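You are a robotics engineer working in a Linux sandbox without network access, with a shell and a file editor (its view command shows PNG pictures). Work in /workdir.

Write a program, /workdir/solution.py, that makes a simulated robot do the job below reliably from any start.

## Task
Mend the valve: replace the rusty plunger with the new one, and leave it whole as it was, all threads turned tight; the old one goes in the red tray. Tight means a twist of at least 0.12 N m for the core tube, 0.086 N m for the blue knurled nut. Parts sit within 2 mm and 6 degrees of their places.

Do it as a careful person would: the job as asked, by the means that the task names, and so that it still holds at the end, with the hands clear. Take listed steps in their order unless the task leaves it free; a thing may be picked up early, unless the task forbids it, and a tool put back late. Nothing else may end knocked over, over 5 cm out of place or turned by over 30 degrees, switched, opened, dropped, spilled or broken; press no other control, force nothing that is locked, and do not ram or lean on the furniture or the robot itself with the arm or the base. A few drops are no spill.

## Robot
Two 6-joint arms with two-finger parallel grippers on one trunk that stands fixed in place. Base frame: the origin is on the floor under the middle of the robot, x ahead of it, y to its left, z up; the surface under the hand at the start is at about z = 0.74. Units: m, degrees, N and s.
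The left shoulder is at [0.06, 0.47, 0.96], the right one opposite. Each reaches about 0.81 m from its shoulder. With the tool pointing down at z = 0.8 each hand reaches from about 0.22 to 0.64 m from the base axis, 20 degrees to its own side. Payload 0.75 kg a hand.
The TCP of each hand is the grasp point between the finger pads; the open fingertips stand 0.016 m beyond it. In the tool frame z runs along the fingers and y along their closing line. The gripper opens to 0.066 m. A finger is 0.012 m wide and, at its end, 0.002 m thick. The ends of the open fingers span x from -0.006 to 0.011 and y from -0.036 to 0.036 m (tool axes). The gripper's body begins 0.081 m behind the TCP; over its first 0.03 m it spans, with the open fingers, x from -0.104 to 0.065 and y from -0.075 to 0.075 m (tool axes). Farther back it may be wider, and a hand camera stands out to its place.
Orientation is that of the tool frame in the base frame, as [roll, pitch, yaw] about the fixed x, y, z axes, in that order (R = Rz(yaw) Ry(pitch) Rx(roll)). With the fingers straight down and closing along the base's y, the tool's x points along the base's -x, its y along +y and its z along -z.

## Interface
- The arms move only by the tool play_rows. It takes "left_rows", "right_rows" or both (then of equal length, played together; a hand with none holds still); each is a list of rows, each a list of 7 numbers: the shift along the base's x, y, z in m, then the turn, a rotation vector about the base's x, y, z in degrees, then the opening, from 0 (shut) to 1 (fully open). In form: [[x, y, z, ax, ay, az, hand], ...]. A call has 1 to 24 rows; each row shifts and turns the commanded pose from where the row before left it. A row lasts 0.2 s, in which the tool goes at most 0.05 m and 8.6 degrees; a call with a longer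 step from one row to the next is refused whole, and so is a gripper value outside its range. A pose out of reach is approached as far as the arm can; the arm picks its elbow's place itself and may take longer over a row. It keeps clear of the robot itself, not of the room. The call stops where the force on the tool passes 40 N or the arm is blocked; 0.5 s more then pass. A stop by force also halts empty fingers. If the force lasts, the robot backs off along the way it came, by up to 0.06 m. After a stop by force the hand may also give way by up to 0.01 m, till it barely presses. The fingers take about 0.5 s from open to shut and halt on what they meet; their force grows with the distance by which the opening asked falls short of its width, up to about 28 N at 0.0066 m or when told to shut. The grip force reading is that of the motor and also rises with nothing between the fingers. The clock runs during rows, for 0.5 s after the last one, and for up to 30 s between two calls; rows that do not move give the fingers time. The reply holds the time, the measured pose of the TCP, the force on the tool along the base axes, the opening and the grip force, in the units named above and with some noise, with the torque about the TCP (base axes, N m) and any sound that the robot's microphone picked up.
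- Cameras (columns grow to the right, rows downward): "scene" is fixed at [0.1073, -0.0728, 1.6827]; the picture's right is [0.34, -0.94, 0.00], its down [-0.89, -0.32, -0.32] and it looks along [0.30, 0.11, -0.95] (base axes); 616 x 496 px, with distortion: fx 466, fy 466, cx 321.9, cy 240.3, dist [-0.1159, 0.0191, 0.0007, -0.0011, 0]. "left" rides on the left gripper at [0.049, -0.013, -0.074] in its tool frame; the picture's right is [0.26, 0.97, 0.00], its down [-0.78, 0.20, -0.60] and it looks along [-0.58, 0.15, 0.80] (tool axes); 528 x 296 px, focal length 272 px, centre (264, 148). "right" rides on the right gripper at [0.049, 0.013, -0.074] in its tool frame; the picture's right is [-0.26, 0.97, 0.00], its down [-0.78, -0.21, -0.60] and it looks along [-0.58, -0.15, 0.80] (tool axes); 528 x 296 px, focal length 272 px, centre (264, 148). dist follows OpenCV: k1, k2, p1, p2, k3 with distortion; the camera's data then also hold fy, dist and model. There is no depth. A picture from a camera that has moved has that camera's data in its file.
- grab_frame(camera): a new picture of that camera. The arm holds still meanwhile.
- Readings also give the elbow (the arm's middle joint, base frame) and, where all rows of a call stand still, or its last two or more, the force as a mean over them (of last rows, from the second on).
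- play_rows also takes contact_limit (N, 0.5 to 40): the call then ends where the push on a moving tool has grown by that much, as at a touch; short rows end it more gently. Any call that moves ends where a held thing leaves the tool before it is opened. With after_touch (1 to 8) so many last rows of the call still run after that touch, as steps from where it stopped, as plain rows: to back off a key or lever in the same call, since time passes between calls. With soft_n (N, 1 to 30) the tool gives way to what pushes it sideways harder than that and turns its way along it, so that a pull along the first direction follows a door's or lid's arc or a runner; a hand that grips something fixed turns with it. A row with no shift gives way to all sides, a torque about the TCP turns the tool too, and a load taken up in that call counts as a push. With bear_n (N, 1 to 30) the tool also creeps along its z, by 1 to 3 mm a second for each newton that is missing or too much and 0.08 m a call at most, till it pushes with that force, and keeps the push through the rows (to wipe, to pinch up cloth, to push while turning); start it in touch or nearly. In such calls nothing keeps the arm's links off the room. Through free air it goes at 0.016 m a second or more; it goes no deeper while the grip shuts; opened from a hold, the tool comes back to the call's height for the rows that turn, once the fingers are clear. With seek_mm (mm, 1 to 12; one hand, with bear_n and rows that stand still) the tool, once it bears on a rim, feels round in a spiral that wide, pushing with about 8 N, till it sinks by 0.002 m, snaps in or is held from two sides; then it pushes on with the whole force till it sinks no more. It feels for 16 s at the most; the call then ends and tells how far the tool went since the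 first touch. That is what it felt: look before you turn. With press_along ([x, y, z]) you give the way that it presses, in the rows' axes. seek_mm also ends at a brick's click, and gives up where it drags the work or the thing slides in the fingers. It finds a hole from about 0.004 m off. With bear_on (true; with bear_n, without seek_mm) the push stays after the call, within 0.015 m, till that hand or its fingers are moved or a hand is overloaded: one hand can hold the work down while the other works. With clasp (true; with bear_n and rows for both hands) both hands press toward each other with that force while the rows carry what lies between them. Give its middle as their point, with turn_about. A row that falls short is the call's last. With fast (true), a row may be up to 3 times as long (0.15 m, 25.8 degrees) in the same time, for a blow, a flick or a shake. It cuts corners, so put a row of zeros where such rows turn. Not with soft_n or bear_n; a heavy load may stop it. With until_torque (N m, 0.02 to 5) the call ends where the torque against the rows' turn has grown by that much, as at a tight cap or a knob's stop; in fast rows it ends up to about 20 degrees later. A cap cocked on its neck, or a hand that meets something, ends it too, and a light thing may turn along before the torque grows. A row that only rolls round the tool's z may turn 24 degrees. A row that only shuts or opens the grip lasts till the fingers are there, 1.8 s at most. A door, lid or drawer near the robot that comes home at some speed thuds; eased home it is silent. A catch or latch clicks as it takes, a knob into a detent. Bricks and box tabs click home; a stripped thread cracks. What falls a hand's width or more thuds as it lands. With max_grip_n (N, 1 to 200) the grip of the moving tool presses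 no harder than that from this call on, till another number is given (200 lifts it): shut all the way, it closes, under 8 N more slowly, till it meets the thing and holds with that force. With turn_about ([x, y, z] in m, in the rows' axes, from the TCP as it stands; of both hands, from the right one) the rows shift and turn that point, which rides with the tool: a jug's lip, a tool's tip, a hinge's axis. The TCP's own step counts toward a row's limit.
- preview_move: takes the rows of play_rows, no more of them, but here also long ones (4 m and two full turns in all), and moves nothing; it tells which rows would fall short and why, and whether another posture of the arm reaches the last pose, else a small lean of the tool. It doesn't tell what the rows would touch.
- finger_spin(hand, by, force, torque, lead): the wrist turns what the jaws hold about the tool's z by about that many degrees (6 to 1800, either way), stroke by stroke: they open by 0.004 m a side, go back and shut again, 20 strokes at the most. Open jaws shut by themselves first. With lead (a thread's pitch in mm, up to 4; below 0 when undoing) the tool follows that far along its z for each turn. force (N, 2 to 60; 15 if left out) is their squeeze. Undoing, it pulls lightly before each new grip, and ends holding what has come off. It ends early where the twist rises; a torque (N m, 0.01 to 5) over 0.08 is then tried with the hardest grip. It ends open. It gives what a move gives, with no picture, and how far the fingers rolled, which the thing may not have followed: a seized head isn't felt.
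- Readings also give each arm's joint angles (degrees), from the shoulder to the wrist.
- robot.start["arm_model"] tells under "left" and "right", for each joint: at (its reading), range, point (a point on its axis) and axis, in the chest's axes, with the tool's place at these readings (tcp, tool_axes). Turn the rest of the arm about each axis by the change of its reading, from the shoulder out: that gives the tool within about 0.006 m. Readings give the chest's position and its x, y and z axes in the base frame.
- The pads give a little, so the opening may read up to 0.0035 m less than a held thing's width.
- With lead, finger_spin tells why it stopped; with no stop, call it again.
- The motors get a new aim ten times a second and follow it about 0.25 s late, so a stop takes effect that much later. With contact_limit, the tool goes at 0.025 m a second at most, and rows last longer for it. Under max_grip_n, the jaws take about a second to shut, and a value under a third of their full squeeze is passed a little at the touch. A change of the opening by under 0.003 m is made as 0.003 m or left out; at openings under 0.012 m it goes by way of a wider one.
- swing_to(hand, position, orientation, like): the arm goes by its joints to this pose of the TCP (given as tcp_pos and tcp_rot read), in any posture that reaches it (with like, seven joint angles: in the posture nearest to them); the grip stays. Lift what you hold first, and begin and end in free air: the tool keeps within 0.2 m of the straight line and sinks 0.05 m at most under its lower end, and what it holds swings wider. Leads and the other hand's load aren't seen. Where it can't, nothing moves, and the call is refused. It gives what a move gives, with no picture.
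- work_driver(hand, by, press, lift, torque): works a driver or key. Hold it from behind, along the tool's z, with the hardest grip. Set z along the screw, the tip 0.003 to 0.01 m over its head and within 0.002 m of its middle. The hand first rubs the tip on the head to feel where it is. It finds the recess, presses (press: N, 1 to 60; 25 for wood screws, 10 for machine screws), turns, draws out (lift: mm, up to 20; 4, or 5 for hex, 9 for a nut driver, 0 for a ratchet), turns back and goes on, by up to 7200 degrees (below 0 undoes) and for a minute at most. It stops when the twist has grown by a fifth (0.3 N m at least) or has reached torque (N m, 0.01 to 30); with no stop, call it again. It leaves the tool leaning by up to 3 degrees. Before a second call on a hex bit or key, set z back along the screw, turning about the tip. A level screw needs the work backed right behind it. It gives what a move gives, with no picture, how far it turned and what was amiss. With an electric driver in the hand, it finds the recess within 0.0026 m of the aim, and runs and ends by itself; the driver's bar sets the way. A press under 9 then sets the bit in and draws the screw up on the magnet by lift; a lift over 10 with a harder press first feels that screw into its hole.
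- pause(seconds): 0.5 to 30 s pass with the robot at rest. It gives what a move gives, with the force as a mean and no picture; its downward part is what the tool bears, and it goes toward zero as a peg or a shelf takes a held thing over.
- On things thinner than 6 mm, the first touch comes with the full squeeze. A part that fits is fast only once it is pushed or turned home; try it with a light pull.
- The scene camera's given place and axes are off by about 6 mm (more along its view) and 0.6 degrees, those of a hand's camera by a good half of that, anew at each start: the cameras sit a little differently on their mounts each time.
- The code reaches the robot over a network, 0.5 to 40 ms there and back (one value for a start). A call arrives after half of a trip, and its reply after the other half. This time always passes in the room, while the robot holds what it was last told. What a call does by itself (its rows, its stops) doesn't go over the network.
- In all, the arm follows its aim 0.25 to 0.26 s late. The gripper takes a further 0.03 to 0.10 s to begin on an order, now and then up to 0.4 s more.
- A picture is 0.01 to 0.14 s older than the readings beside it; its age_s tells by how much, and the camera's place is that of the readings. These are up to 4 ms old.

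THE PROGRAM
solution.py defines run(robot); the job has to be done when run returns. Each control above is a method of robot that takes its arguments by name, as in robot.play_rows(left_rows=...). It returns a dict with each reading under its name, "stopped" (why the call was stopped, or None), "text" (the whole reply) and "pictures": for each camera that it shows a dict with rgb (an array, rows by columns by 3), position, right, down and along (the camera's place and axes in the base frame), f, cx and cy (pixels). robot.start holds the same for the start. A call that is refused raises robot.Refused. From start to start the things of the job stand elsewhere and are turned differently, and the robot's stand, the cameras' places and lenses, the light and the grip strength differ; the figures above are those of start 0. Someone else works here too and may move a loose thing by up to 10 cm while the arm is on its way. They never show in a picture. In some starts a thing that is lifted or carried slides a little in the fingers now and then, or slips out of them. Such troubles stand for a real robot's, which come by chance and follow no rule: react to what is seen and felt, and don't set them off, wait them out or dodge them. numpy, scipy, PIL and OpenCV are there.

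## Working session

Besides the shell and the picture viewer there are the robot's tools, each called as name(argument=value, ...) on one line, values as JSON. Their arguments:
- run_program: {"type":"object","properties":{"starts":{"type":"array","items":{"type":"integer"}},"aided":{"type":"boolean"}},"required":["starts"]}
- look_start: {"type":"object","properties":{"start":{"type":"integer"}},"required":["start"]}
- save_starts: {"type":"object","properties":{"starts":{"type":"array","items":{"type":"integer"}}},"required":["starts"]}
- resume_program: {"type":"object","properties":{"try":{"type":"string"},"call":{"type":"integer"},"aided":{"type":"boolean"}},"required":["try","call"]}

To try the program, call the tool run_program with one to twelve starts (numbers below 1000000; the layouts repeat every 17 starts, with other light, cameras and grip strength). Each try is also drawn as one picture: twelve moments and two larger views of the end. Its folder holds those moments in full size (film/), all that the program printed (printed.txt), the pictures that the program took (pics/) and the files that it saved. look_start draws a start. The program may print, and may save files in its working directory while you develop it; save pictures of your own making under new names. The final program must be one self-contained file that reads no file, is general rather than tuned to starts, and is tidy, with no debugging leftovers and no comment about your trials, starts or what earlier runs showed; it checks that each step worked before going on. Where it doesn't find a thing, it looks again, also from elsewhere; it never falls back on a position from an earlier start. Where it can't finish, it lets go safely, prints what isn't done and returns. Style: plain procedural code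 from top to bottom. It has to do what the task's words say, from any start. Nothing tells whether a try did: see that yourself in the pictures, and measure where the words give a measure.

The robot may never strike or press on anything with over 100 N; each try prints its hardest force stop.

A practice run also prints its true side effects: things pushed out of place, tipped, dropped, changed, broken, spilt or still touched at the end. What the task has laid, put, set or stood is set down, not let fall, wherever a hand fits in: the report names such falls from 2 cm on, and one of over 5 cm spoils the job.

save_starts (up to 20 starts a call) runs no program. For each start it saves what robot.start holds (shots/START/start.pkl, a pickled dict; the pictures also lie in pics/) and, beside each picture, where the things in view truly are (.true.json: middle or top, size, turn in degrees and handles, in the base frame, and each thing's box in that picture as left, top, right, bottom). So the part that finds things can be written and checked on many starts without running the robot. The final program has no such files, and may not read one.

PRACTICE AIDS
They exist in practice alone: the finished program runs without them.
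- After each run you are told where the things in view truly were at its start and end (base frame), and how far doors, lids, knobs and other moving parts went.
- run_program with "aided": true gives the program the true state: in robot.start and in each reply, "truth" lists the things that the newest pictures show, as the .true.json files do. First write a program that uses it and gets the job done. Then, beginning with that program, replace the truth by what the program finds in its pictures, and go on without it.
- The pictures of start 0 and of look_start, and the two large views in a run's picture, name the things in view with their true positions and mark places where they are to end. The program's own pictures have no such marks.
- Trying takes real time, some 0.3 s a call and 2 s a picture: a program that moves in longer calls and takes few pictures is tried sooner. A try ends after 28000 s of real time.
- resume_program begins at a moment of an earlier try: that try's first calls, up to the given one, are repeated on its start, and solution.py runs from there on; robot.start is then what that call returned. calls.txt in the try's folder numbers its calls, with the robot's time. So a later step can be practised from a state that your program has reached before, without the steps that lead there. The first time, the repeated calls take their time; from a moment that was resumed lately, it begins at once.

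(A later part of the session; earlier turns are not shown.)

View /workdir/v/a.png

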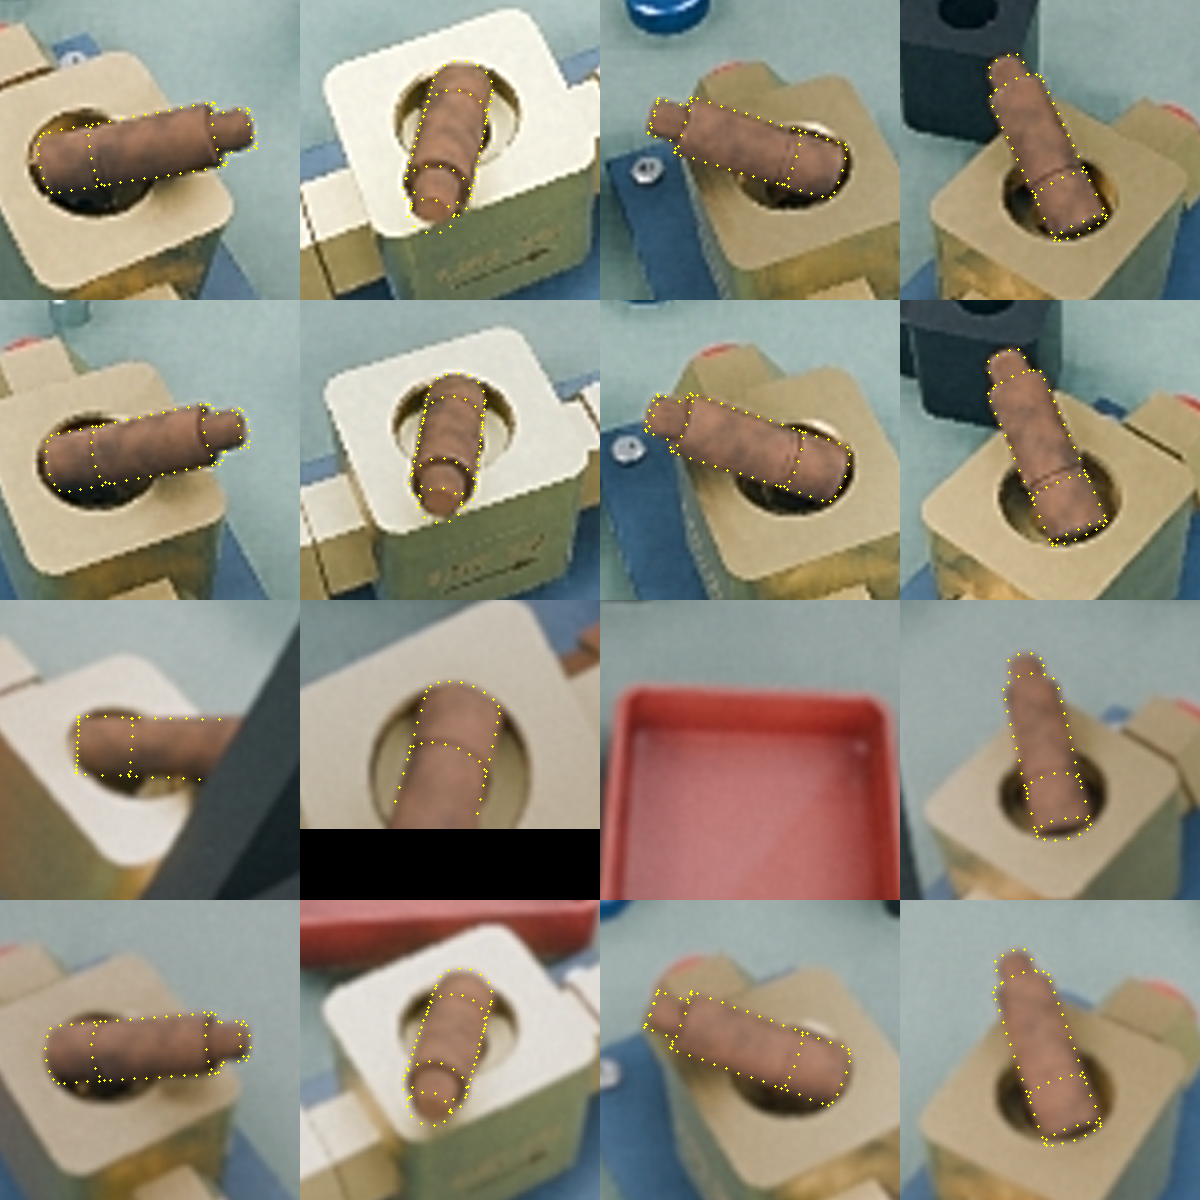

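```bash
cd /workdir && ls && wc -l src/*.py && cat build.py
```

```text
an1.py
an2.py
an3.py
ba0.pkl
ba0.py
build.py
cal.pkl
cases.pkl
dev.py
devlog.py
drops.py
dv.py
e.py
fing.py
lg.sh
mkcases.py
mont.py
pics
runs
sb.sh
shots
solution.py
src
src_036
src_037
src_046
start0
sub.py
t1.py
t10.py
t11.py
t12.py
t13.py
t14.py
t15.py
t16.py
t17.py
t18.py
t19.py
t2.pkl
t2.py
t20.py
t21.py
t22.py
t23.py
t24.py
t25.py
t26.py
t27.py
t28.py
t29.py
t3.py
t30.py
t31.py
t32.py
t33.py
t34.py
t35.py
t36.py
t37.py
t38.py
t39.py
t4.py
t40.py
t41.py
t42.py
t43.py
t44.py
t45.py
t46.py
t47.py
t48.py
t49.py
t5.py
t50.py
t51.py
t52.py
t53.py
t54.py
t55.py
t56.py
t57.py
t58.py
t59.py
t6.py
t60.py
t61.py
t62.py
t7.py
t8.py
t9.py
tw.py
v
x1.py
x2.py
x3.py
x4.py
x5.py
x6.py
x7.py
x8.py
x9.py
xc.py
  159 src/10_geometry.py
   61 src/15_models.py
  191 src/20_vision.py
  340 src/30_arm.py
  273 src/40_bench.py
  289 src/50_finding.py
  353 src/60_handling.py
  113 src/70_threads.py
  135 src/80_job.py
 1914 total
import glob,sys
s=''.join(open(f).read() for f in sorted(glob.glob('/workdir/src/[0-8]*.py')))
for f in sys.argv[1:]: s+='\n\n'+open(f).read()
open('/workdir/solution.py','w').write(s.rstrip()+'\n')
```

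```bash
cd /workdir && cat src/10_geometry.py src/15_models.py src/20_vision.py
```

```text
"""Mend the solenoid valve: strip it, bin the rusty plunger, fit the new one and rebuild it.

Lengths are in m and angles in radians unless a name says otherwise. A pose is a 4 x 4 matrix.
"""
from types import SimpleNamespace

import cv2
import numpy as np
from scipy.optimize import least_squares
from scipy.spatial import ConvexHull
from scipy.spatial.transform import Rotation

MM = 0.001
DEG = np.pi / 180
X, Y, Z = np.eye(3)
TABLE = 0.74  # about; the valve's sightings refine it


class Setback(Exception):
    """A step has not worked, and has to be done afresh."""


# ---------------------------------------------------------------- poses

def unit(v):
    return v / np.maximum(np.linalg.norm(v, axis=-1, keepdims=True), 1e-12)


def pose(position=(0, 0, 0), turn=(0, 0, 0)):
    """The pose at a position, turned by a rotation vector or matrix."""
    result = np.eye(4)
    result[:3, :3] = turn if np.ndim(turn) == 2 else cv2.Rodrigues(np.array(turn, float))[0]
    result[:3, 3] = position
    return result


def inverse(frame):
    return pose(-frame[:3, :3].T @ frame[:3, 3], frame[:3, :3].T)


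def place(frame, points):
    return np.asarray(points) @ frame[:3, :3].T + frame[:3, 3]


def nudged(frame, step):
    """The frame shifted by step[:3] and turned about its own origin by step[3:], in outer axes."""
    return pose(frame[:3, 3] + step[:3], pose(turn=step[3:])[:3, :3] @ frame[:3, :3])


def shifted(frame, shift):
    return pose(frame[:3, 3] + shift, frame[:3, :3])


def step_between(start, end):
    """The step that nudges one pose into another."""
    turn = Rotation.from_matrix(end[:3, :3] @ start[:3, :3].T).as_rotvec()
    return np.r_[end[:3, 3] - start[:3, 3], turn]


def heading(vector):
    return np.arctan2(vector[1], vector[0])


def level(angle):
    return np.array([np.cos(angle), np.sin(angle), 0.0])


def wrapped(angle):
    return (angle + np.pi) % (2 * np.pi) - np.pi


# ---------------------------------------------------------------- solids

def polygon(across, sides=32):
    """A regular outline, given by its width across the flats; with many sides, a circle."""
    angles = (np.arange(sides) + 0.5) * 2 * np.pi / sides
    return np.c_[np.cos(angles), np.sin(angles)] * across / 2 / np.cos(np.pi / sides)


def rectangle(length, width, radius=0.0):
    corners = np.array([[1, 1], [-1, 1], [-1, -1], [1, -1]]) * [length / 2 - radius, width / 2 - radius]
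    if not radius:
        return corners
    angles = (np.arange(4)[:, None] + np.linspace(0, 1, 6)) * np.pi / 2
    return (corners[:, None] + radius * np.stack([np.cos(angles), np.sin(angles)], -1)).reshape(-1, 2)


def hull(points):
    """A convex solid that can hide things but has no edges to be fitted."""
    planes = np.unique(ConvexHull(points).equations.round(7), axis=0)
    return SimpleNamespace(corners=np.array(points), planes=planes, backdrop=False)


def prism(outline, bottom, top, frame=np.eye(4), bore=None, rims=(0, 1)):
    """A convex outline drawn out along z, in mm, with the rim of a bore on its ends."""
    outline, ends = np.array(outline) * MM, np.array([bottom, top]) * MM
    solid = hull(place(frame, [[*corner, z] for corner in outline for z in ends]))
    solid.outline, solid.ends, solid.frame, solid.rims = outline, ends, frame, rims
    solid.bore = bore
    return solid


def moved(solids, frame):
    """The solids, as things that hide others, at a pose."""
    back = inverse(frame)
    return [SimpleNamespace(corners=place(frame, solid.corners), planes=solid.planes @ back, backdrop=solid.backdrop)
            for solid in solids]


def hidden(points, eye, solids, margin):
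    """Which points lie behind one of the solids, each grown by the margin."""
    covered = np.zeros(len(points), bool)
    for solid in solids:
        start = solid.planes[:, :3] @ eye + solid.planes[:, 3] - margin
        slope = (points - eye) @ solid.planes[:, :3].T
        crossing = -start / np.where(abs(slope) < 1e-12, 1e-12, slope)
        enter = np.where(slope < 0, crossing, 0).max(1)
        leave = np.where(slope >= 0, crossing, 1).min(1)
        covered |= enter < np.minimum(leave, 1)
    return covered


def rim_samples(outline, spacing):
    """Points along an outline, with its direction and the number of the side at each."""
    sides = np.roll(outline, -1, 0) - outline
    lengths = np.linalg.norm(sides, axis=1)
    count = max(8, int(lengths.sum() / spacing))
    along = (np.arange(count) + 0.5) * lengths.sum() / count
    side = np.searchsorted(np.cumsum(lengths), along)
    part = (along - np.cumsum(lengths)[side]) / lengths[side] + 1
    return outline[side] + sides[side] * part[:, None], unit(sides)[side], side


def prism_edges(solid, eye, spacing):
    """Points and directions of the edges that a prism turns to the eye."""
    eye = place(inverse(solid.frame), eye)
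    sides = unit(np.roll(solid.outline, -1, 0) - solid.outline)
    facing = ((eye[:2] - solid.outline) * np.c_[sides[:, 1], -sides[:, 0]]).sum(1) > 0
    points, directions = [np.zeros((0, 3))], [np.zeros((0, 3))]
    for end in solid.rims:
        z = solid.ends[end]
        face_seen = (eye[2] > z) == bool(end)
        rim, tangent, side = rim_samples(solid.outline, spacing)
        rims = [(rim[facing[side] | face_seen], tangent[facing[side] | face_seen])]
        if face_seen and solid.bore is not None:
            rims.append(rim_samples(polygon(solid.bore * MM), spacing)[:2])
        for rim, tangent in rims:
            points.append(np.c_[rim, np.full(len(rim), z)])
            directions.append(np.c_[tangent, np.zeros(len(rim))])
    sharp = (sides * np.roll(sides, 1, 0)).sum(1) < 0.8
    before = np.roll(facing, 1)
    count = max(1, int(np.ptp(solid.ends) / spacing))
    heights = solid.ends[0] + (np.arange(count) + 0.5) * np.ptp(solid.ends) / count
    for corner in solid.outline[(facing != before) | (sharp & facing)]:
        points.append(np.c_[np.tile(corner, (count, 1)), heights])
        directions.append(np.tile(Z, (count, 1)))
    return place(solid.frame, np.concatenate(points)), np.concatenate(directions) @ solid.frame[:3, :3].T


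# ---------------------------------------------------------------- the parts, each with its origin under its axis

def port(side):
    frame = pose([0, 0, 30.5 * MM], Y * side * np.pi / 2)
    return [prism(polygon(26, 6), 25, 38, frame, rims=[0]), prism(polygon(30, 6), 38, 54, frame),
            prism(polygon(22), 54, 60, frame)]


def backdrop(solids):
    """Mark solids as ones that other things may rest on and show against."""
    for solid in solids:
        solid.backdrop = True
    return solids


def tray():
    """The tray's outlines, which are solid only in its floor, and its four walls."""
    outlines = [prism(rectangle(100, 76, 10), 0, 24), prism(rectangle(94, 70, 7), 23.8, 24, rims=[1])]
    for outline in outlines:
        outline.planes = prism(rectangle(98, 74, 10), 0, 4).planes
    walls = [rectangle(2.5, 62) + [side * 48.5, 0] for side in (1, -1)]
    walls += [rectangle(86, 2.5) + [0, side * 36.5] for side in (1, -1)]
    return backdrop(outlines + [hull(prism(wall, 0, 23.5).corners) for wall in walls])


PLATE = backdrop([prism(rectangle(140, 80), 0, 7.5)])
BODY = ([prism(rectangle(50, 46, 6), 8, 62, bore=27.5)] + PLATE + port(1) + port(-1)
        + [prism(polygon(8.5), 8, 10.7, pose([x * MM, y * MM, 0]), rims=[1]) for x in (-59, 59) for y in (-29, 29)])
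NUT = [prism(polygon(28), 2.4, 12.2), prism(polygon(26.5), 12.2, 13.1, bore=10.3, rims=[1]),
       prism(polygon(19.9), 0, 2.4, bore=11.3, rims=[0])]
COIL = [prism(rectangle(38.5, 38.5, 7), 0, 39, bore=19), prism(rectangle(7, 26) + [22.5, 0], 7.5, 34),
        prism(rectangle(24, 23) + [0, 20], 19.2, 19.3, pose(turn=X * np.pi / 2), rims=[1])]  # body, connector, label
TUBE = [prism(polygon(17.6), 18, 56), prism(polygon(9.8), 56, 66.7, rims=[1]), prism(polygon(36, 6), 7, 18),
        prism(polygon(26), 0, 6.8, rims=[0])]
SPRING = [prism(polygon(12.1), 0, 16, bore=9.2)]
PLUNGER = [prism(polygon(13.5), 11.4, 37.7), prism(polygon(8.6), 37.8, 44.6, rims=[1]), prism(polygon(13.5), 0, 11.4)]
TRAY = tray()
HOLDER = [prism(rectangle(48, 48), 0, 4), prism(polygon(27), 4, 19, bore=14.5)]
PLATFORM = hull([[x, y, z] for x in (-0.2, 0.185) for y in (-0.62, 0.62) for z in (0.78, 0.85)])  # the arms' own base


def stacked(solids, frame):
    """The solids of a part as they sit at a pose in another part's frame."""
    return [prism(s.outline / MM, *(s.ends / MM), frame @ s.frame, s.bore, s.rims) for s in solids]


def finger(side, opening, shape=(3.6, 5.0, 0.35, 0.095, 0.2, 0.45, 0.0)):
    """One finger in the tool's frame, with the three edges of its outline round the tip."""
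    middle, half, far_x, far_y, near_x, near_y, thick = shape
    flip, out = np.array([1, side, 1]) * MM, np.array([0, opening / 2 / MM, 0])
    far, near = np.array([middle - half, 0, 16]), np.array([middle + half, thick, 16])
    up_far, up_near = np.array([-far_x, far_y, -1]), np.array([near_x, near_y, -1])
    solid = hull((np.array([far, near, near + [0, 0.5, 0], far + 75 * up_far, far + 75 * up_far + [0, 22, 0],
                            near + 75 * up_near, near + 75 * up_near * [1, 0.2, 1]]) + out) * flip)
    lines = [(far + 3 * up_far, far + 36 * up_far, 18), (near + 2 * up_near, near + 24 * up_near, 18),
             (0.8 * far + 0.2 * near, 0.2 * far + 0.8 * near, 8)]
    solid.wires = (np.concatenate([(np.linspace(a, b, n) + out) * flip for a, b, n in lines]),
                   np.concatenate([np.tile(unit((b - a) * flip), (n, 1)) for a, b, n in lines]))
    return solid


# ---------------------------------------------------------------- fitting solids to pictures

EDGE_STEP = 14.0  # the step in colour that counts as half an edge


def project(view, points):
    """Pixel positions of points; those behind the camera land far outside the picture."""
    local = place(inverse(view.camera), points)
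    flat = local[..., :2] / np.maximum(local[..., 2:], 1e-3)
    return flat * view.focal + view.centre


def sight_lines(view, pixels):
    flat = (np.asarray(pixels, float) - view.centre) / view.focal
    return unit(np.concatenate([flat, np.ones_like(flat[..., :1])], -1) @ view.camera[:3, :3].T)


def on_plane(view, pixels, height):
    """Where the sight lines of pixels meet a level plane."""
    lines, eye = sight_lines(view, pixels), view.camera[:3, 3]
    return eye + lines * (height - eye[2]) / np.minimum(lines[..., 2:], -1e-3)


def in_picture(view, pixels, border=3):
    size = np.array(view.image.shape[1::-1])
    return np.all((pixels >= border) & (pixels <= size - 1 - border), axis=-1)


def sample(image, pixels):
    """The image at a two-dimensional array of pixel positions."""
    return cv2.remap(image, pixels.astype(np.float32), None, cv2.INTER_LINEAR, borderMode=cv2.BORDER_REPLICATE)


def visible_edges(view, solids, frame, spacing_px=4):
    """Edge points of a model that show in a view: in the model's frame, as pixels, and their pixel normals."""
    eye = place(inverse(frame), view.camera[:3, 3])
    spacing = spacing_px * np.linalg.norm(eye - solids[0].corners.mean(0)) / view.focal
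    edges = [prism_edges(solid, eye, spacing) for solid in solids if hasattr(solid, "outline")]
    edges += [solid.wires for solid in solids if hasattr(solid, "wires")]
    points, directions = (np.concatenate(part) for part in zip(*edges))
    pixels = project(view, place(frame, points))
    tangent = unit(project(view, place(frame, points + 1e-4 * directions)) - pixels)
    seen = in_picture(view, pixels) & ~hidden(points, eye, solids, -0.2 * MM)
    seen &= ~hidden(place(frame, points), view.camera[:3, 3], view.blockers, 0.4 * MM)
    return points[seen], pixels[seen], np.c_[-tangent[:, 1], tangent[:, 0]][seen]


def edge_peaks(view, pixels, normals, reach):
    """Offsets and strengths (0 to 1) of the colour edges that cross each normal."""
    offsets = np.arange(-reach - 1.5, reach + 1.6, 0.5)
    lines = pixels[:, None] + normals[:, None] * offsets[:, None]
    aside = np.c_[normals[:, 1], -normals[:, 0]][:, None]
    profile = sum(sample(view.image, lines + k * aside) for k in (-1, 0, 1)) / 3
    slope = np.linalg.norm(profile[:, 3:] - profile[:, :-3], axis=2)
    left, middle, right = slope[:, :-2], slope[:, 1:-1], slope[:, 2:]
    fine = 0.25 * (left - right) / np.minimum(left - 2 * middle + right, -1e-6)
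    strength = np.where((middle > left) & (middle >= right), middle ** 2 / (middle ** 2 + EDGE_STEP ** 2), 0)
    return offsets[2:-3] + 0.25 + np.clip(fine, -0.5, 0.5), strength


def pixel_rates(view, points, normals, origin):
    """How each point's pixel moves along its normal with a step of the model about its origin."""
    local = place(inverse(view.camera), points)
    rate = np.c_[normals, -(normals * local[:, :2]).sum(1) / local[:, 2]] * view.focal / local[:, 2:]
    rate = rate @ view.camera[:3, :3].T
    return np.c_[rate, np.cross(points - origin, rate)]


def fit(views, solids, frame, spread, reach=4.0):
    """Draw a model onto the edges in the views, from a first pose that may be off by the spread (six numbers).

    Gives the pose, the share of the edges that were found, and the information matrix of the pose.
    """
    first, prior = frame, np.diag(1 / np.square(spread))
    for width in np.geomspace(reach, 0.7, 7):
        information, pull, found = np.zeros((6, 6)), np.zeros(6), [np.zeros(0)]
        for view in views:
            points, pixels, normals = visible_edges(view, solids, frame)
            if len(points) < 4:
                continue
            offsets, strength = edge_peaks(view, pixels, normals, 2.5 * width)
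            weights = strength * np.exp(-0.5 * (offsets / width) ** 2)
            total = weights.sum(1)
            trust = total / (total + 0.25) / (1 + width ** 2)
            rates = pixel_rates(view, place(frame, points), normals, frame[:3, 3])
            information += (rates.T * trust) @ rates
            pull += rates.T @ (trust * (weights * offsets).sum(1) / np.maximum(total, 1e-9))
            found.append(weights.max(1))
        frame = nudged(frame, 1.3 * np.linalg.solve(information + prior, pull - prior @ step_between(first, frame)))
    found = np.concatenate(found)
    return SimpleNamespace(pose=frame, score=found.sum() / max(len(found), 40), information=information,
                           count=len(found))


def edge_maps(view):
    """For eight directions, how strongly the picture has an edge across that direction near each pixel."""
    if view.maps is None:
        smooth = cv2.GaussianBlur(view.image, (0, 0), 0.8)
        across, down = (cv2.Sobel(smooth, -1, *order) / 4 for order in ((1, 0), (0, 1)))
        slopes = [np.linalg.norm(across * np.cos(a) + down * np.sin(a), axis=2) for a in np.arange(8) * np.pi / 8]
        maps = [np.maximum(slopes[k] - 1.5 * slopes[(k + 4) % 8], 0) for k in range(8)]
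        view.maps = np.array([cv2.GaussianBlur(m ** 2 / (m ** 2 + EDGE_STEP ** 2), (0, 0), 1.2) for m in maps],
                             np.float32)
    return view.maps


def shift_scores(view, solids, frame, reach):
    """Slide a model's edges over the picture by up to some pixels each way: the score of each shift.

    A thing that mirrors shows false edges, and the table in its sides; there its top is laid over the view's glint too.
    """
    _, pixels, normals = visible_edges(view, solids, frame)
    maps = np.pad(edge_maps(view), ((0, 0), (reach, reach), (reach, reach)))
    bins = np.round(np.arctan2(normals[:, 1], normals[:, 0]) / (np.pi / 8)).astype(int) % 8
    size = 2 * reach + 1
    total = np.zeros((size, size))
    for k, (column, row) in zip(bins, np.round(pixels).astype(int)):
        total += maps[k, row:row + size, column:column + size] / max(len(pixels), 20)
    if view.glint is not None:
        corners = place(frame, np.concatenate([solid.corners for solid in solids]))
        top = silhouette(view, [SimpleNamespace(corners=corners[corners[:, 2] > corners[:, 2].max() - 8 * MM])])
        glint = np.pad(view.glint.astype(np.float32), reach, constant_values=0.3)
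        total += 0.8 * cv2.matchTemplate(glint, top.astype(np.float32), cv2.TM_CCORR) / (top.sum() + 1)
    return total


def search(view, solids, frames, reach, slide_level=False):
    """Each of the poses, slid across the view to where it suits best: (score, pose) pairs, the best first."""
    results = []
    for frame in frames:
        scores = shift_scores(view, solids, frame, reach)
        shift = np.array(np.unravel_index(scores.argmax(), scores.shape))[::-1] - reach
        middle = place(frame, solids[0].corners.mean(0))
        pixel, eye = project(view, middle) + shift, view.camera[:3, 3]
        if slide_level:
            there = on_plane(view, pixel, middle[2])
        else:
            there = eye + sight_lines(view, pixel) * np.linalg.norm(middle - eye)
        results.append((scores.max(), shifted(frame, there - middle)))
    return sorted(results, key=lambda result: -result[0])


def search_jointly(views, solids, frames, offsets, reach=50):
    """Each of the poses, shifted by the offset that best suits all views: (score, pose) pairs, the best first."""
    results = []
    for frame in frames:
        middle = place(frame, solids[0].corners.mean(0))
        scores = sum(sample(shift_scores(view, solids, frame, reach),
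                            project(view, middle + offsets[None]) - project(view, middle) + reach) for view in views)
        results.append((scores.max(), shifted(frame, offsets[scores.argmax()])))
    return sorted(results, key=lambda result: -result[0])


def match(view, solids, frames, reach, spread, slide_level=True):
    """Search from several poses and fit the most promising: the best fit."""
    guesses = [frame for _, frame in search(view, solids, frames, reach, slide_level)[:3]]
    rough = max((fit([view], solids, guess, spread, 5) for guess in guesses), key=lambda found: found.score)
    return fit([view], solids, rough.pose, np.array(spread) / 2, 2.5)


def colours(view):
    """For each pixel, as logarithms: red and blue against green, lightness, and lightness against the surroundings."""
    if view.colours is None:
        red, green, blue = np.moveaxis(np.log(cv2.GaussianBlur(view.image, (0, 0), 1.0) + 8), 2, 0)
        around = np.log(cv2.medianBlur(view.image[..., 1].astype(np.uint8), 31) + np.float32(8))
        view.colours = np.dstack([red - green, blue - green, green, green - around])
    return view.colours


def filled_red(image):
    """The picture's redness with narrow gaps filled, which leaves a spring's outline without its many turns."""
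    disc = cv2.getStructuringElement(cv2.MORPH_ELLIPSE, (9, 9))
    return np.dstack([cv2.morphologyEx(image[..., 0] - image[..., 1], cv2.MORPH_CLOSE, disc)] * 3)


def silhouette(view, solids, grow=0):
    """The pixels that placed solids cover, grown by some pixels."""
    mask = np.zeros(view.image.shape[:2], np.uint8)
    for solid in solids:
        if (place(inverse(view.camera), solid.corners)[:, 2] > 2 * MM).all():
            outline = np.clip(project(view, solid.corners), -5000, 5000).round().astype(np.int32)
            cv2.fillConvexPoly(mask, cv2.convexHull(outline), 1)
    return cv2.dilate(mask, np.ones((2 * grow + 1, 2 * grow + 1))) > 0


def patches(mask, gap):
    """The areas and middles of a mask's patches, rid of specks and joined over gaps, the largest first."""
    mask = cv2.morphologyEx(mask.astype(np.uint8), cv2.MORPH_OPEN, np.ones((3, 3)))
    mask = cv2.morphologyEx(mask, cv2.MORPH_CLOSE, np.ones((gap, gap)))
    _, _, stats, middles = cv2.connectedComponentsWithStats(mask)
    return sorted(zip(stats[1:, cv2.CC_STAT_AREA], middles[1:]), key=lambda patch: -patch[0])
```

```bash
cd /workdir && cat src/30_arm.py
```

```text
# ---------------------------------------------------------------- the arms

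JOINTS = [0, 1, 3, 4, 5, 6]
FULL_OPENING = 0.066
WRIST = 0.2  # from the TCP back to where the wrist's axes meet
REACH = 0.587  # from the shoulder to the wrist, with the elbow well bent
FULL_REACH = 0.591  # and with it as straight as it can be while the hand is still steady
STICKING = np.array([0.33, 0.62, 0.55, 0.12, 0.15, 0.25]) * DEG  # how far friction lets each joint trail its aim
SAG = np.array([0, -0.9, -0.65, 0, 0, 0]) * DEG  # and how far the arm's weight does


def new_arm(robot, hand):
    start = robot.start
    model = start["arm_model"][hand]
    chest = pose(start["chest position"], np.array(start["chest axes"]).T)
    arm = SimpleNamespace(
        robot=robot, hand=hand, zero=np.radians(model["at"])[JOINTS], limits=np.radians(model["range"])[JOINTS],
        axes=unit(np.array(model["axis"])[JOINTS] @ chest[:3, :3].T),
        points=place(chest, np.array(model["point"])[JOINTS]),
        rest=chest @ pose(model["tcp"], Rotation.from_matrix(np.array(model["tool_axes"]).T).as_matrix()),
        errors=np.zeros(6), grip=1.0, fingers_mount=None)
    note(arm, start)
    arm.aim = arm.joints + SAG
    arm.mount = arm.given_mount = inverse(arm.read) @ camera_pose(start["pictures"][hand])
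    return arm


def forward(arm, joints):
    """The tool's pose at joint angles, and its rates of shift and turn with each joint."""
    frame, axes, points = np.eye(4), [], []
    for axis, point, angle in zip(arm.axes, arm.points, joints - arm.zero):
        axes.append(frame[:3, :3] @ axis)
        points.append(place(frame, point))
        turn = cv2.Rodrigues(axis * angle)[0]
        frame = frame @ pose(point - turn @ point, turn)
    tool = frame @ arm.rest
    return tool, np.r_[np.cross(axes, tool[:3, 3] - np.array(points)).T, np.array(axes).T]


def backward(arm, tool, joints):
    """Joint angles near the given ones that bring the tool to a pose, and by how far they miss it."""
    weight = np.array([1, 1, 1, 0.2, 0.2, 0.2])
    for _ in range(40):
        there, rates = forward(arm, joints)
        miss, rates = step_between(there, tool) * weight, rates * weight[:, None]
        if np.linalg.norm(miss) < 1e-5:
            break
        step = np.linalg.solve(rates.T @ rates + (1e-6 + 0.1 * miss @ miss) * np.eye(6), rates.T @ miss)
        joints = np.clip(joints + step, *arm.limits.T)
    return joints, np.linalg.norm(miss)


def true_tool(arm, joints, read, errors):
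    return forward(arm, joints + errors)[0] @ inverse(forward(arm, joints)[0]) @ read


def note(arm, reply):
    """Take in the readings of a reply."""
    hand = arm.hand
    turn = Rotation.from_euler("xyz", reply[hand + "_tcp_rot"], degrees=True).as_matrix()
    arm.reply, arm.read = reply, pose(reply[hand + "_tcp_pos"], turn)
    arm.joints = backward(arm, arm.read, np.radians(reply[hand + "_joint angles"])[JOINTS])[0]
    arm.tool = true_tool(arm, arm.joints, arm.read, arm.errors)
    arm.opening = reply[hand + "_opening"]
    return reply


def drive(arm, aims, still=1, turn_limit=8.5 * DEG, **options):
    """Take the motors' aim through a list of joint angles, then let the arm come to rest."""
    poses = [forward(arm, joints)[0] for joints in [arm.aim, *aims]]
    steps = []
    for step in (step_between(*pair) for pair in zip(poses, poses[1:])):
        parts = int(max(np.linalg.norm(step[:3]) / 0.045, np.linalg.norm(step[3:]) / turn_limit)) + 1
        steps += [step / parts] * parts
    steps += [np.zeros(6)] * still
    rows = [[*step[:3], *np.degrees(step[3:]), arm.grip] for step in steps]
    for first in range(0, len(rows), 24):
        reply = note(arm, arm.robot.play_rows(**{arm.hand + "_rows": rows[first:first + 24]}, **options))
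        if reply["stopped"]:
            arm.aim = arm.joints
            raise Setback(reply["stopped"])
    arm.aim = [arm.aim, *aims][-1]
    return reply


def lag(arm):
    """How far each joint's aim is ahead of it, beyond what the arm's weight asks."""
    return arm.aim - SAG - arm.joints


def learn_aim(arm):
    """The robot doesn't tell the motors' aim, whose place drifts. In free air it can't lead the joints by much."""
    rates = np.linalg.inv(forward(arm, arm.aim)[1]) * np.repeat([3 * MM, 0.07 * DEG], 3)
    most = np.maximum(STICKING, 0.22 * DEG)
    gain = rates @ rates.T @ np.linalg.inv(rates @ rates.T + np.diag(most ** 2))
    for _ in range(6):
        arm.aim = arm.aim - gain @ (lag(arm) - np.clip(lag(arm), -most, most))


def led(ahead, change):
    """The lead that gets joints over their friction when they are to move by a change."""
    way = np.sign(change)
    return ahead + way * np.clip(0.85 * STICKING - way * ahead, 0, 3 * abs(change))


def nudge(arm, aim):
    """Make a small change of aim. The robot ignores such a change unless it comes with a larger one: a twist."""
    return drive(arm, [aim + np.eye(6)[5] * 6 * DEG * np.sign(-aim[5] or 1), aim])


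def stretch(arm, tool):
    """How far the wrist is from the shoulder."""
    return np.linalg.norm(place(tool, -Z * WRIST) - arm.points[1])


def in_reach(arm, tool, point=np.zeros(3), reach=REACH):
    """The pose, leaned outward about a point of the tool just so far that the wrist is within reach."""
    pivot = place(tool, point)
    axis = np.cross(level(heading(pivot - arm.points[1])), Z)
    leans = np.arange(0, 50, 0.1)[:, None] * DEG
    wrists = pivot + Rotation.from_rotvec(axis * leans).apply(place(tool, -Z * WRIST) - pivot)
    enough = np.r_[np.linalg.norm(wrists[:-1] - arm.points[1], axis=1) <= reach, True]
    return pose(pivot, axis * leans[enough.argmax()]) @ pose(-pivot) @ tool


def posture(arm, tool):
    """The joint angles that give a true pose of the tool, and by how far they miss it."""
    joints = arm.joints + arm.errors
    for _ in range(2):
        sideways = forward(arm, joints)[0][:3, :3].T @ tool[:3, 0]
        joints[5] = wrapped(joints[5] - heading(sideways))
        joints, miss = backward(arm, tool, joints)
    return joints, miss


def move(arm, tool, speed=0.03, still=1, free=True):
    """Go straight to a true pose of the tool, through free air or not; the speed is the way for each row."""
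    joints, ahead, aims = arm.joints + arm.errors, lag(arm), []
    first, spin = joints[5], posture(arm, tool)[0][5] - joints[5]
    unspun = tool @ pose(turn=Z * spin)
    step = step_between(arm.tool, unspun)
    count = int(max(np.linalg.norm(step[:3]) / speed, (np.linalg.norm(step[3:]) + abs(spin)) / (6 * DEG))) + 1
    for share in np.arange(1, count + 1) / count:
        before, waypoint = joints, in_reach(arm, nudged(arm.tool, step * share), reach=FULL_REACH + 2 * MM)
        joints = backward(arm, waypoint, np.r_[joints[:5], first])[0]
        joints[5] = first + spin * share
        ahead = led(ahead, joints - before)
        aims.append(joints - arm.errors + SAG + ahead)
    small = np.linalg.norm(step[:3]) < 3 * MM and count == 1
    if small:
        nudge(arm, aims[0])
    else:
        drive(arm, aims, still)
    if free:
        learn_aim(arm)


def wrist_swing(arm, tool, point, sideways=True):
    """The change of the wrist's joints alone, which hardly stick, that sets the heading and a point of the tool right."""
    rates = forward(arm, arm.joints + arm.errors)[1][:, 3:]
    lever = arm.tool[:3, :3] @ point
    across = (rates[:3] + np.cross(rates[3:].T, lever).T)[:2]
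    miss = np.r_[(place(tool, point) - place(arm.tool, point))[:2] * sideways, 0.2 * step_between(arm.tool, tool)[5]]
    return np.r_[0, 0, 0, np.linalg.lstsq(np.r_[across, 0.2 * rates[5:]], miss, rcond=0.05)[0]]


def settle(arm, tool, point=np.zeros(3), within=0.5 * MM, height=1.0 * MM, tries=14):
    """Move to a pose and correct until a point of the tool is at its place."""
    for _ in range(tries):
        miss = place(tool, point) - place(arm.tool, point)
        sideways, turn = np.linalg.norm(miss[:2]), np.linalg.norm(step_between(arm.tool, tool)[3:])
        if np.linalg.norm(force(arm)) > 22:
            break
        if sideways > 4 * MM or turn > 1.5 * DEG:
            move(arm, tool)
        elif abs(miss[2]) > height:
            change = np.eye(6)[1] * miss[2] / forward(arm, arm.joints)[1][2, 1]  # the shoulder alone
            nudge(arm, arm.joints + SAG + led(lag(arm), change) + change + wrist_swing(arm, tool, point))
            learn_aim(arm)
        elif sideways > within:
            nudge(arm, arm.aim + wrist_swing(arm, tool, point))
        else:
            return True
    return False


def force(arm):
    """The force on the tool, friction included."""
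    return np.array(arm.reply[arm.hand + "_contact_force"])


def creep(arm, tool, point, rise, went, steer=True):
    """Go a small step up or down, while the wrist keeps a point of the tool in line with its place at a pose.

    Takes how far the joints went in the step before, and gives how far in this one.
    """
    joints, pivot = arm.joints + arm.errors, place(arm.tool, point)
    alongside = in_reach(arm, shifted(tool, Z * (pivot - place(tool, point))), point, FULL_REACH)
    tilt = step_between(arm.tool, alongside)[3:] * [1, 1, 0]
    righting = unit(tilt) * np.clip(np.linalg.norm(tilt) - 0.8 * DEG, 0, 0.4 * DEG)
    change = backward(arm, pose(pivot + Z * rise, righting) @ pose(-pivot) @ arm.tool, joints)[0] - joints
    ahead = np.where(went * change > 0.3 * change ** 2, lag(arm), led(lag(arm), change))  # no lead once under way
    ahead[3:] = np.clip(lag(arm)[3:], -0.4 * DEG, 0.4 * DEG)  # the wrist gives way to a bore
    nudge(arm, arm.joints + SAG + ahead + change + 0.8 * wrist_swing(arm, tool, point, steer))
    return arm.joints + arm.errors - joints


def lower(arm, tool, point=np.zeros(3), careful=0.0, guided=0.0, press=4.0):
    """Lower the tool to a pose, a point of it kept over its place, until it is there or something bears it.

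    From `careful` above the pose it goes in fine steps; from `guided` above it, a bore steers it and may rub.
    Gives how far above the pose it has stopped.
    """
    free, borne, went = [], 0, np.zeros(6)
    for _ in range(70):
        *aside, gap = place(arm.tool, point) - place(tool, point)
        if gap < 0.5 * MM or borne >= 2 or free and np.linalg.norm(force(arm)) > 20:
            break
        drop = np.clip((gap - careful) / 2, 1.2 * MM, 6 * MM) if gap > guided else np.clip(gap / 4, 1.2 * MM, 3 * MM)
        if np.linalg.norm(aside) > 0.9 * MM and guided < gap < careful + 3 * MM and not borne:
            drop *= 0.3
        went = creep(arm, tool, point, -min(gap, drop), went, gap > guided)
        if gap > careful or len(free) < 2:
            free.append(force(arm))
        bearing = force(arm)[2] - min(np.median(free[-5:], axis=0)[2], free[0][2] + 3)
        borne = borne + 1 if bearing > press * (1.6 if gap < guided else 1) else 0
    return gap


def draw_up(arm, start, point, height):
    """Raise the tool to a height over a pose, a point of it kept over its place."""
    went = np.zeros(6)
    for _ in range(int(height / MM)):
        if arm.tool[2, 3] < start[2, 3] + height:
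            went = creep(arm, start, point, 3 * MM, went)


def roll(arm, angle, rise=0.0, rate=20 * DEG, **options):
    """Turn the last joint alone, anticlockwise as seen from above, while the tool rises."""
    count = int(abs(angle) / rate) + 1
    risen = backward(arm, shifted(forward(arm, arm.aim)[0], Z * rise), arm.aim)[0] - arm.aim
    return drive(arm, [arm.aim + (risen + np.eye(6)[5] * angle) * k / count for k in range(1, count + 1)],
                 turn_limit=23 * DEG, **options)


def set_jaws(arm, width, **options):
    arm.grip = float(np.clip(width / FULL_OPENING, 0, 1))
    return drive(arm, [], 2, **options)


def let_go(arm, width):
    """Take the strain off the arm, so that it stays where it is, and open the jaws."""
    nudge(arm, arm.joints + SAG)
    set_jaws(arm, width)


def pointing(position, yaw, lean=0.0):
    """A tool pose with the camera looking along the yaw and the fingers leaning that way from straight down."""
    return pose(position, Z * yaw) @ pose(turn=Y * (np.pi - lean))


# ---------------------------------------------------------------- the hand cameras

def camera_pose(picture):
    axes = np.c_[picture["right"], picture["down"], picture["along"]]
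    return pose(picture["position"], Rotation.from_matrix(axes).as_matrix())


def fingers(opening):
    return [finger(1, opening), finger(-1, opening)]


def placed(arm, view):
    """Put a view's camera where it truly was, by all that is known of the arm."""
    view.tool = true_tool(arm, view.joints, view.read, arm.errors)
    view.camera = view.tool @ arm.mount
    view.blockers = view.fingers = moved(fingers(view.opening), view.tool)
    return view


def look(arm):
    """A picture from the hand's camera."""
    picture = arm.robot.grab_frame(camera=arm.hand)["pictures"][arm.hand]
    arm.read = camera_pose(picture) @ inverse(arm.given_mount)
    arm.joints = backward(arm, arm.read, arm.joints)[0]
    arm.tool = true_tool(arm, arm.joints, arm.read, arm.errors)
    return placed(arm, SimpleNamespace(
        image=picture["rgb"].astype(np.float32), focal=picture["f"], maps=None, colours=None, glint=None,
        centre=np.array([picture["cx"], picture["cy"]]) - 0.5, joints=arm.joints, read=arm.read, opening=arm.opening))


def eyeing(arm, point, yaw, distance):
    """A pose within reach from which the camera sees a point between the fingertips."""
    tool = pointing([0, 0, 0], yaw)
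    seen = place(arm.mount, unit(np.array([0, -0.13, 1])) * distance)
    return in_reach(arm, shifted(tool, point - place(tool, seen)), seen)


def find_mount(arm, view):
    """Find how the camera sits on the hand from the outline of the open fingers."""
    local = SimpleNamespace(**{**vars(view), "camera": arm.mount, "blockers": []})
    model = fingers(arm.opening)
    guesses = search(local, model, [pose(arm.mount[:3, 2] * depth) for depth in np.arange(-20, 21, 2) * MM], 55)
    found = max((fit([local], model, guess, [4 * MM] * 3 + [0.3 * DEG] * 3, 3) for _, guess in guesses[:8]),
                key=lambda found: found.score)
    if found.score > 0.7:
        arm.mount = arm.fingers_mount = inverse(found.pose) @ arm.mount
        placed(arm, view)


def sighting(view, found):
    """Where a picture showed the valve, in the camera's own frame, and how surely."""
    turn = np.kron(np.eye(2), view.camera[:3, :3])
    spread = 0.3 * np.linalg.inv(found.information + np.eye(6)) + np.diag([0.15 * MM] * 3 + [0.06 * DEG] * 3) ** 2
    return SimpleNamespace(view=view, valve=inverse(view.camera) @ found.pose,
                           weight=np.linalg.inv(np.linalg.cholesky(turn.T @ spread @ turn)))


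def calibrate(arm, sightings, valve):
    """Work out the errors of the joints and of the camera's mount from sightings of the valve. Gives its pose."""
    prior = np.r_[[1 * DEG] * 3, [2.5 * DEG] * 3, [0.3 * MM] * 3, [0.25 * DEG] * 3, 0.05, 0.05, 2 * MM, 0.2]

    def unpack(values):
        errors, mount, (x, y, z, yaw) = np.split(values * prior, [6, 12])
        there = pose([valve[0, 3] + x, valve[1, 3] + y, TABLE + z], Z * (heading(valve[:3, 0]) + yaw))
        return errors, nudged(pose(), mount) @ arm.fingers_mount, there

    def misses(values):
        errors, mount, there = unpack(values)
        rows = []
        for seen in sightings:
            camera = true_tool(arm, seen.view.joints, seen.view.read, errors) @ mount
            rows.append(seen.weight @ step_between(seen.valve, inverse(camera) @ there))
        rows = np.concatenate(rows)
        return np.r_[values, rows / (1 + rows ** 2 / 16) ** 0.25]

    first = np.r_[arm.errors / prior[:6], np.zeros(10)]
    arm.errors, arm.mount, valve = unpack(least_squares(misses, first, xtol=1e-3, ftol=1e-4).x)
    note(arm, arm.reply)
    return valve
```

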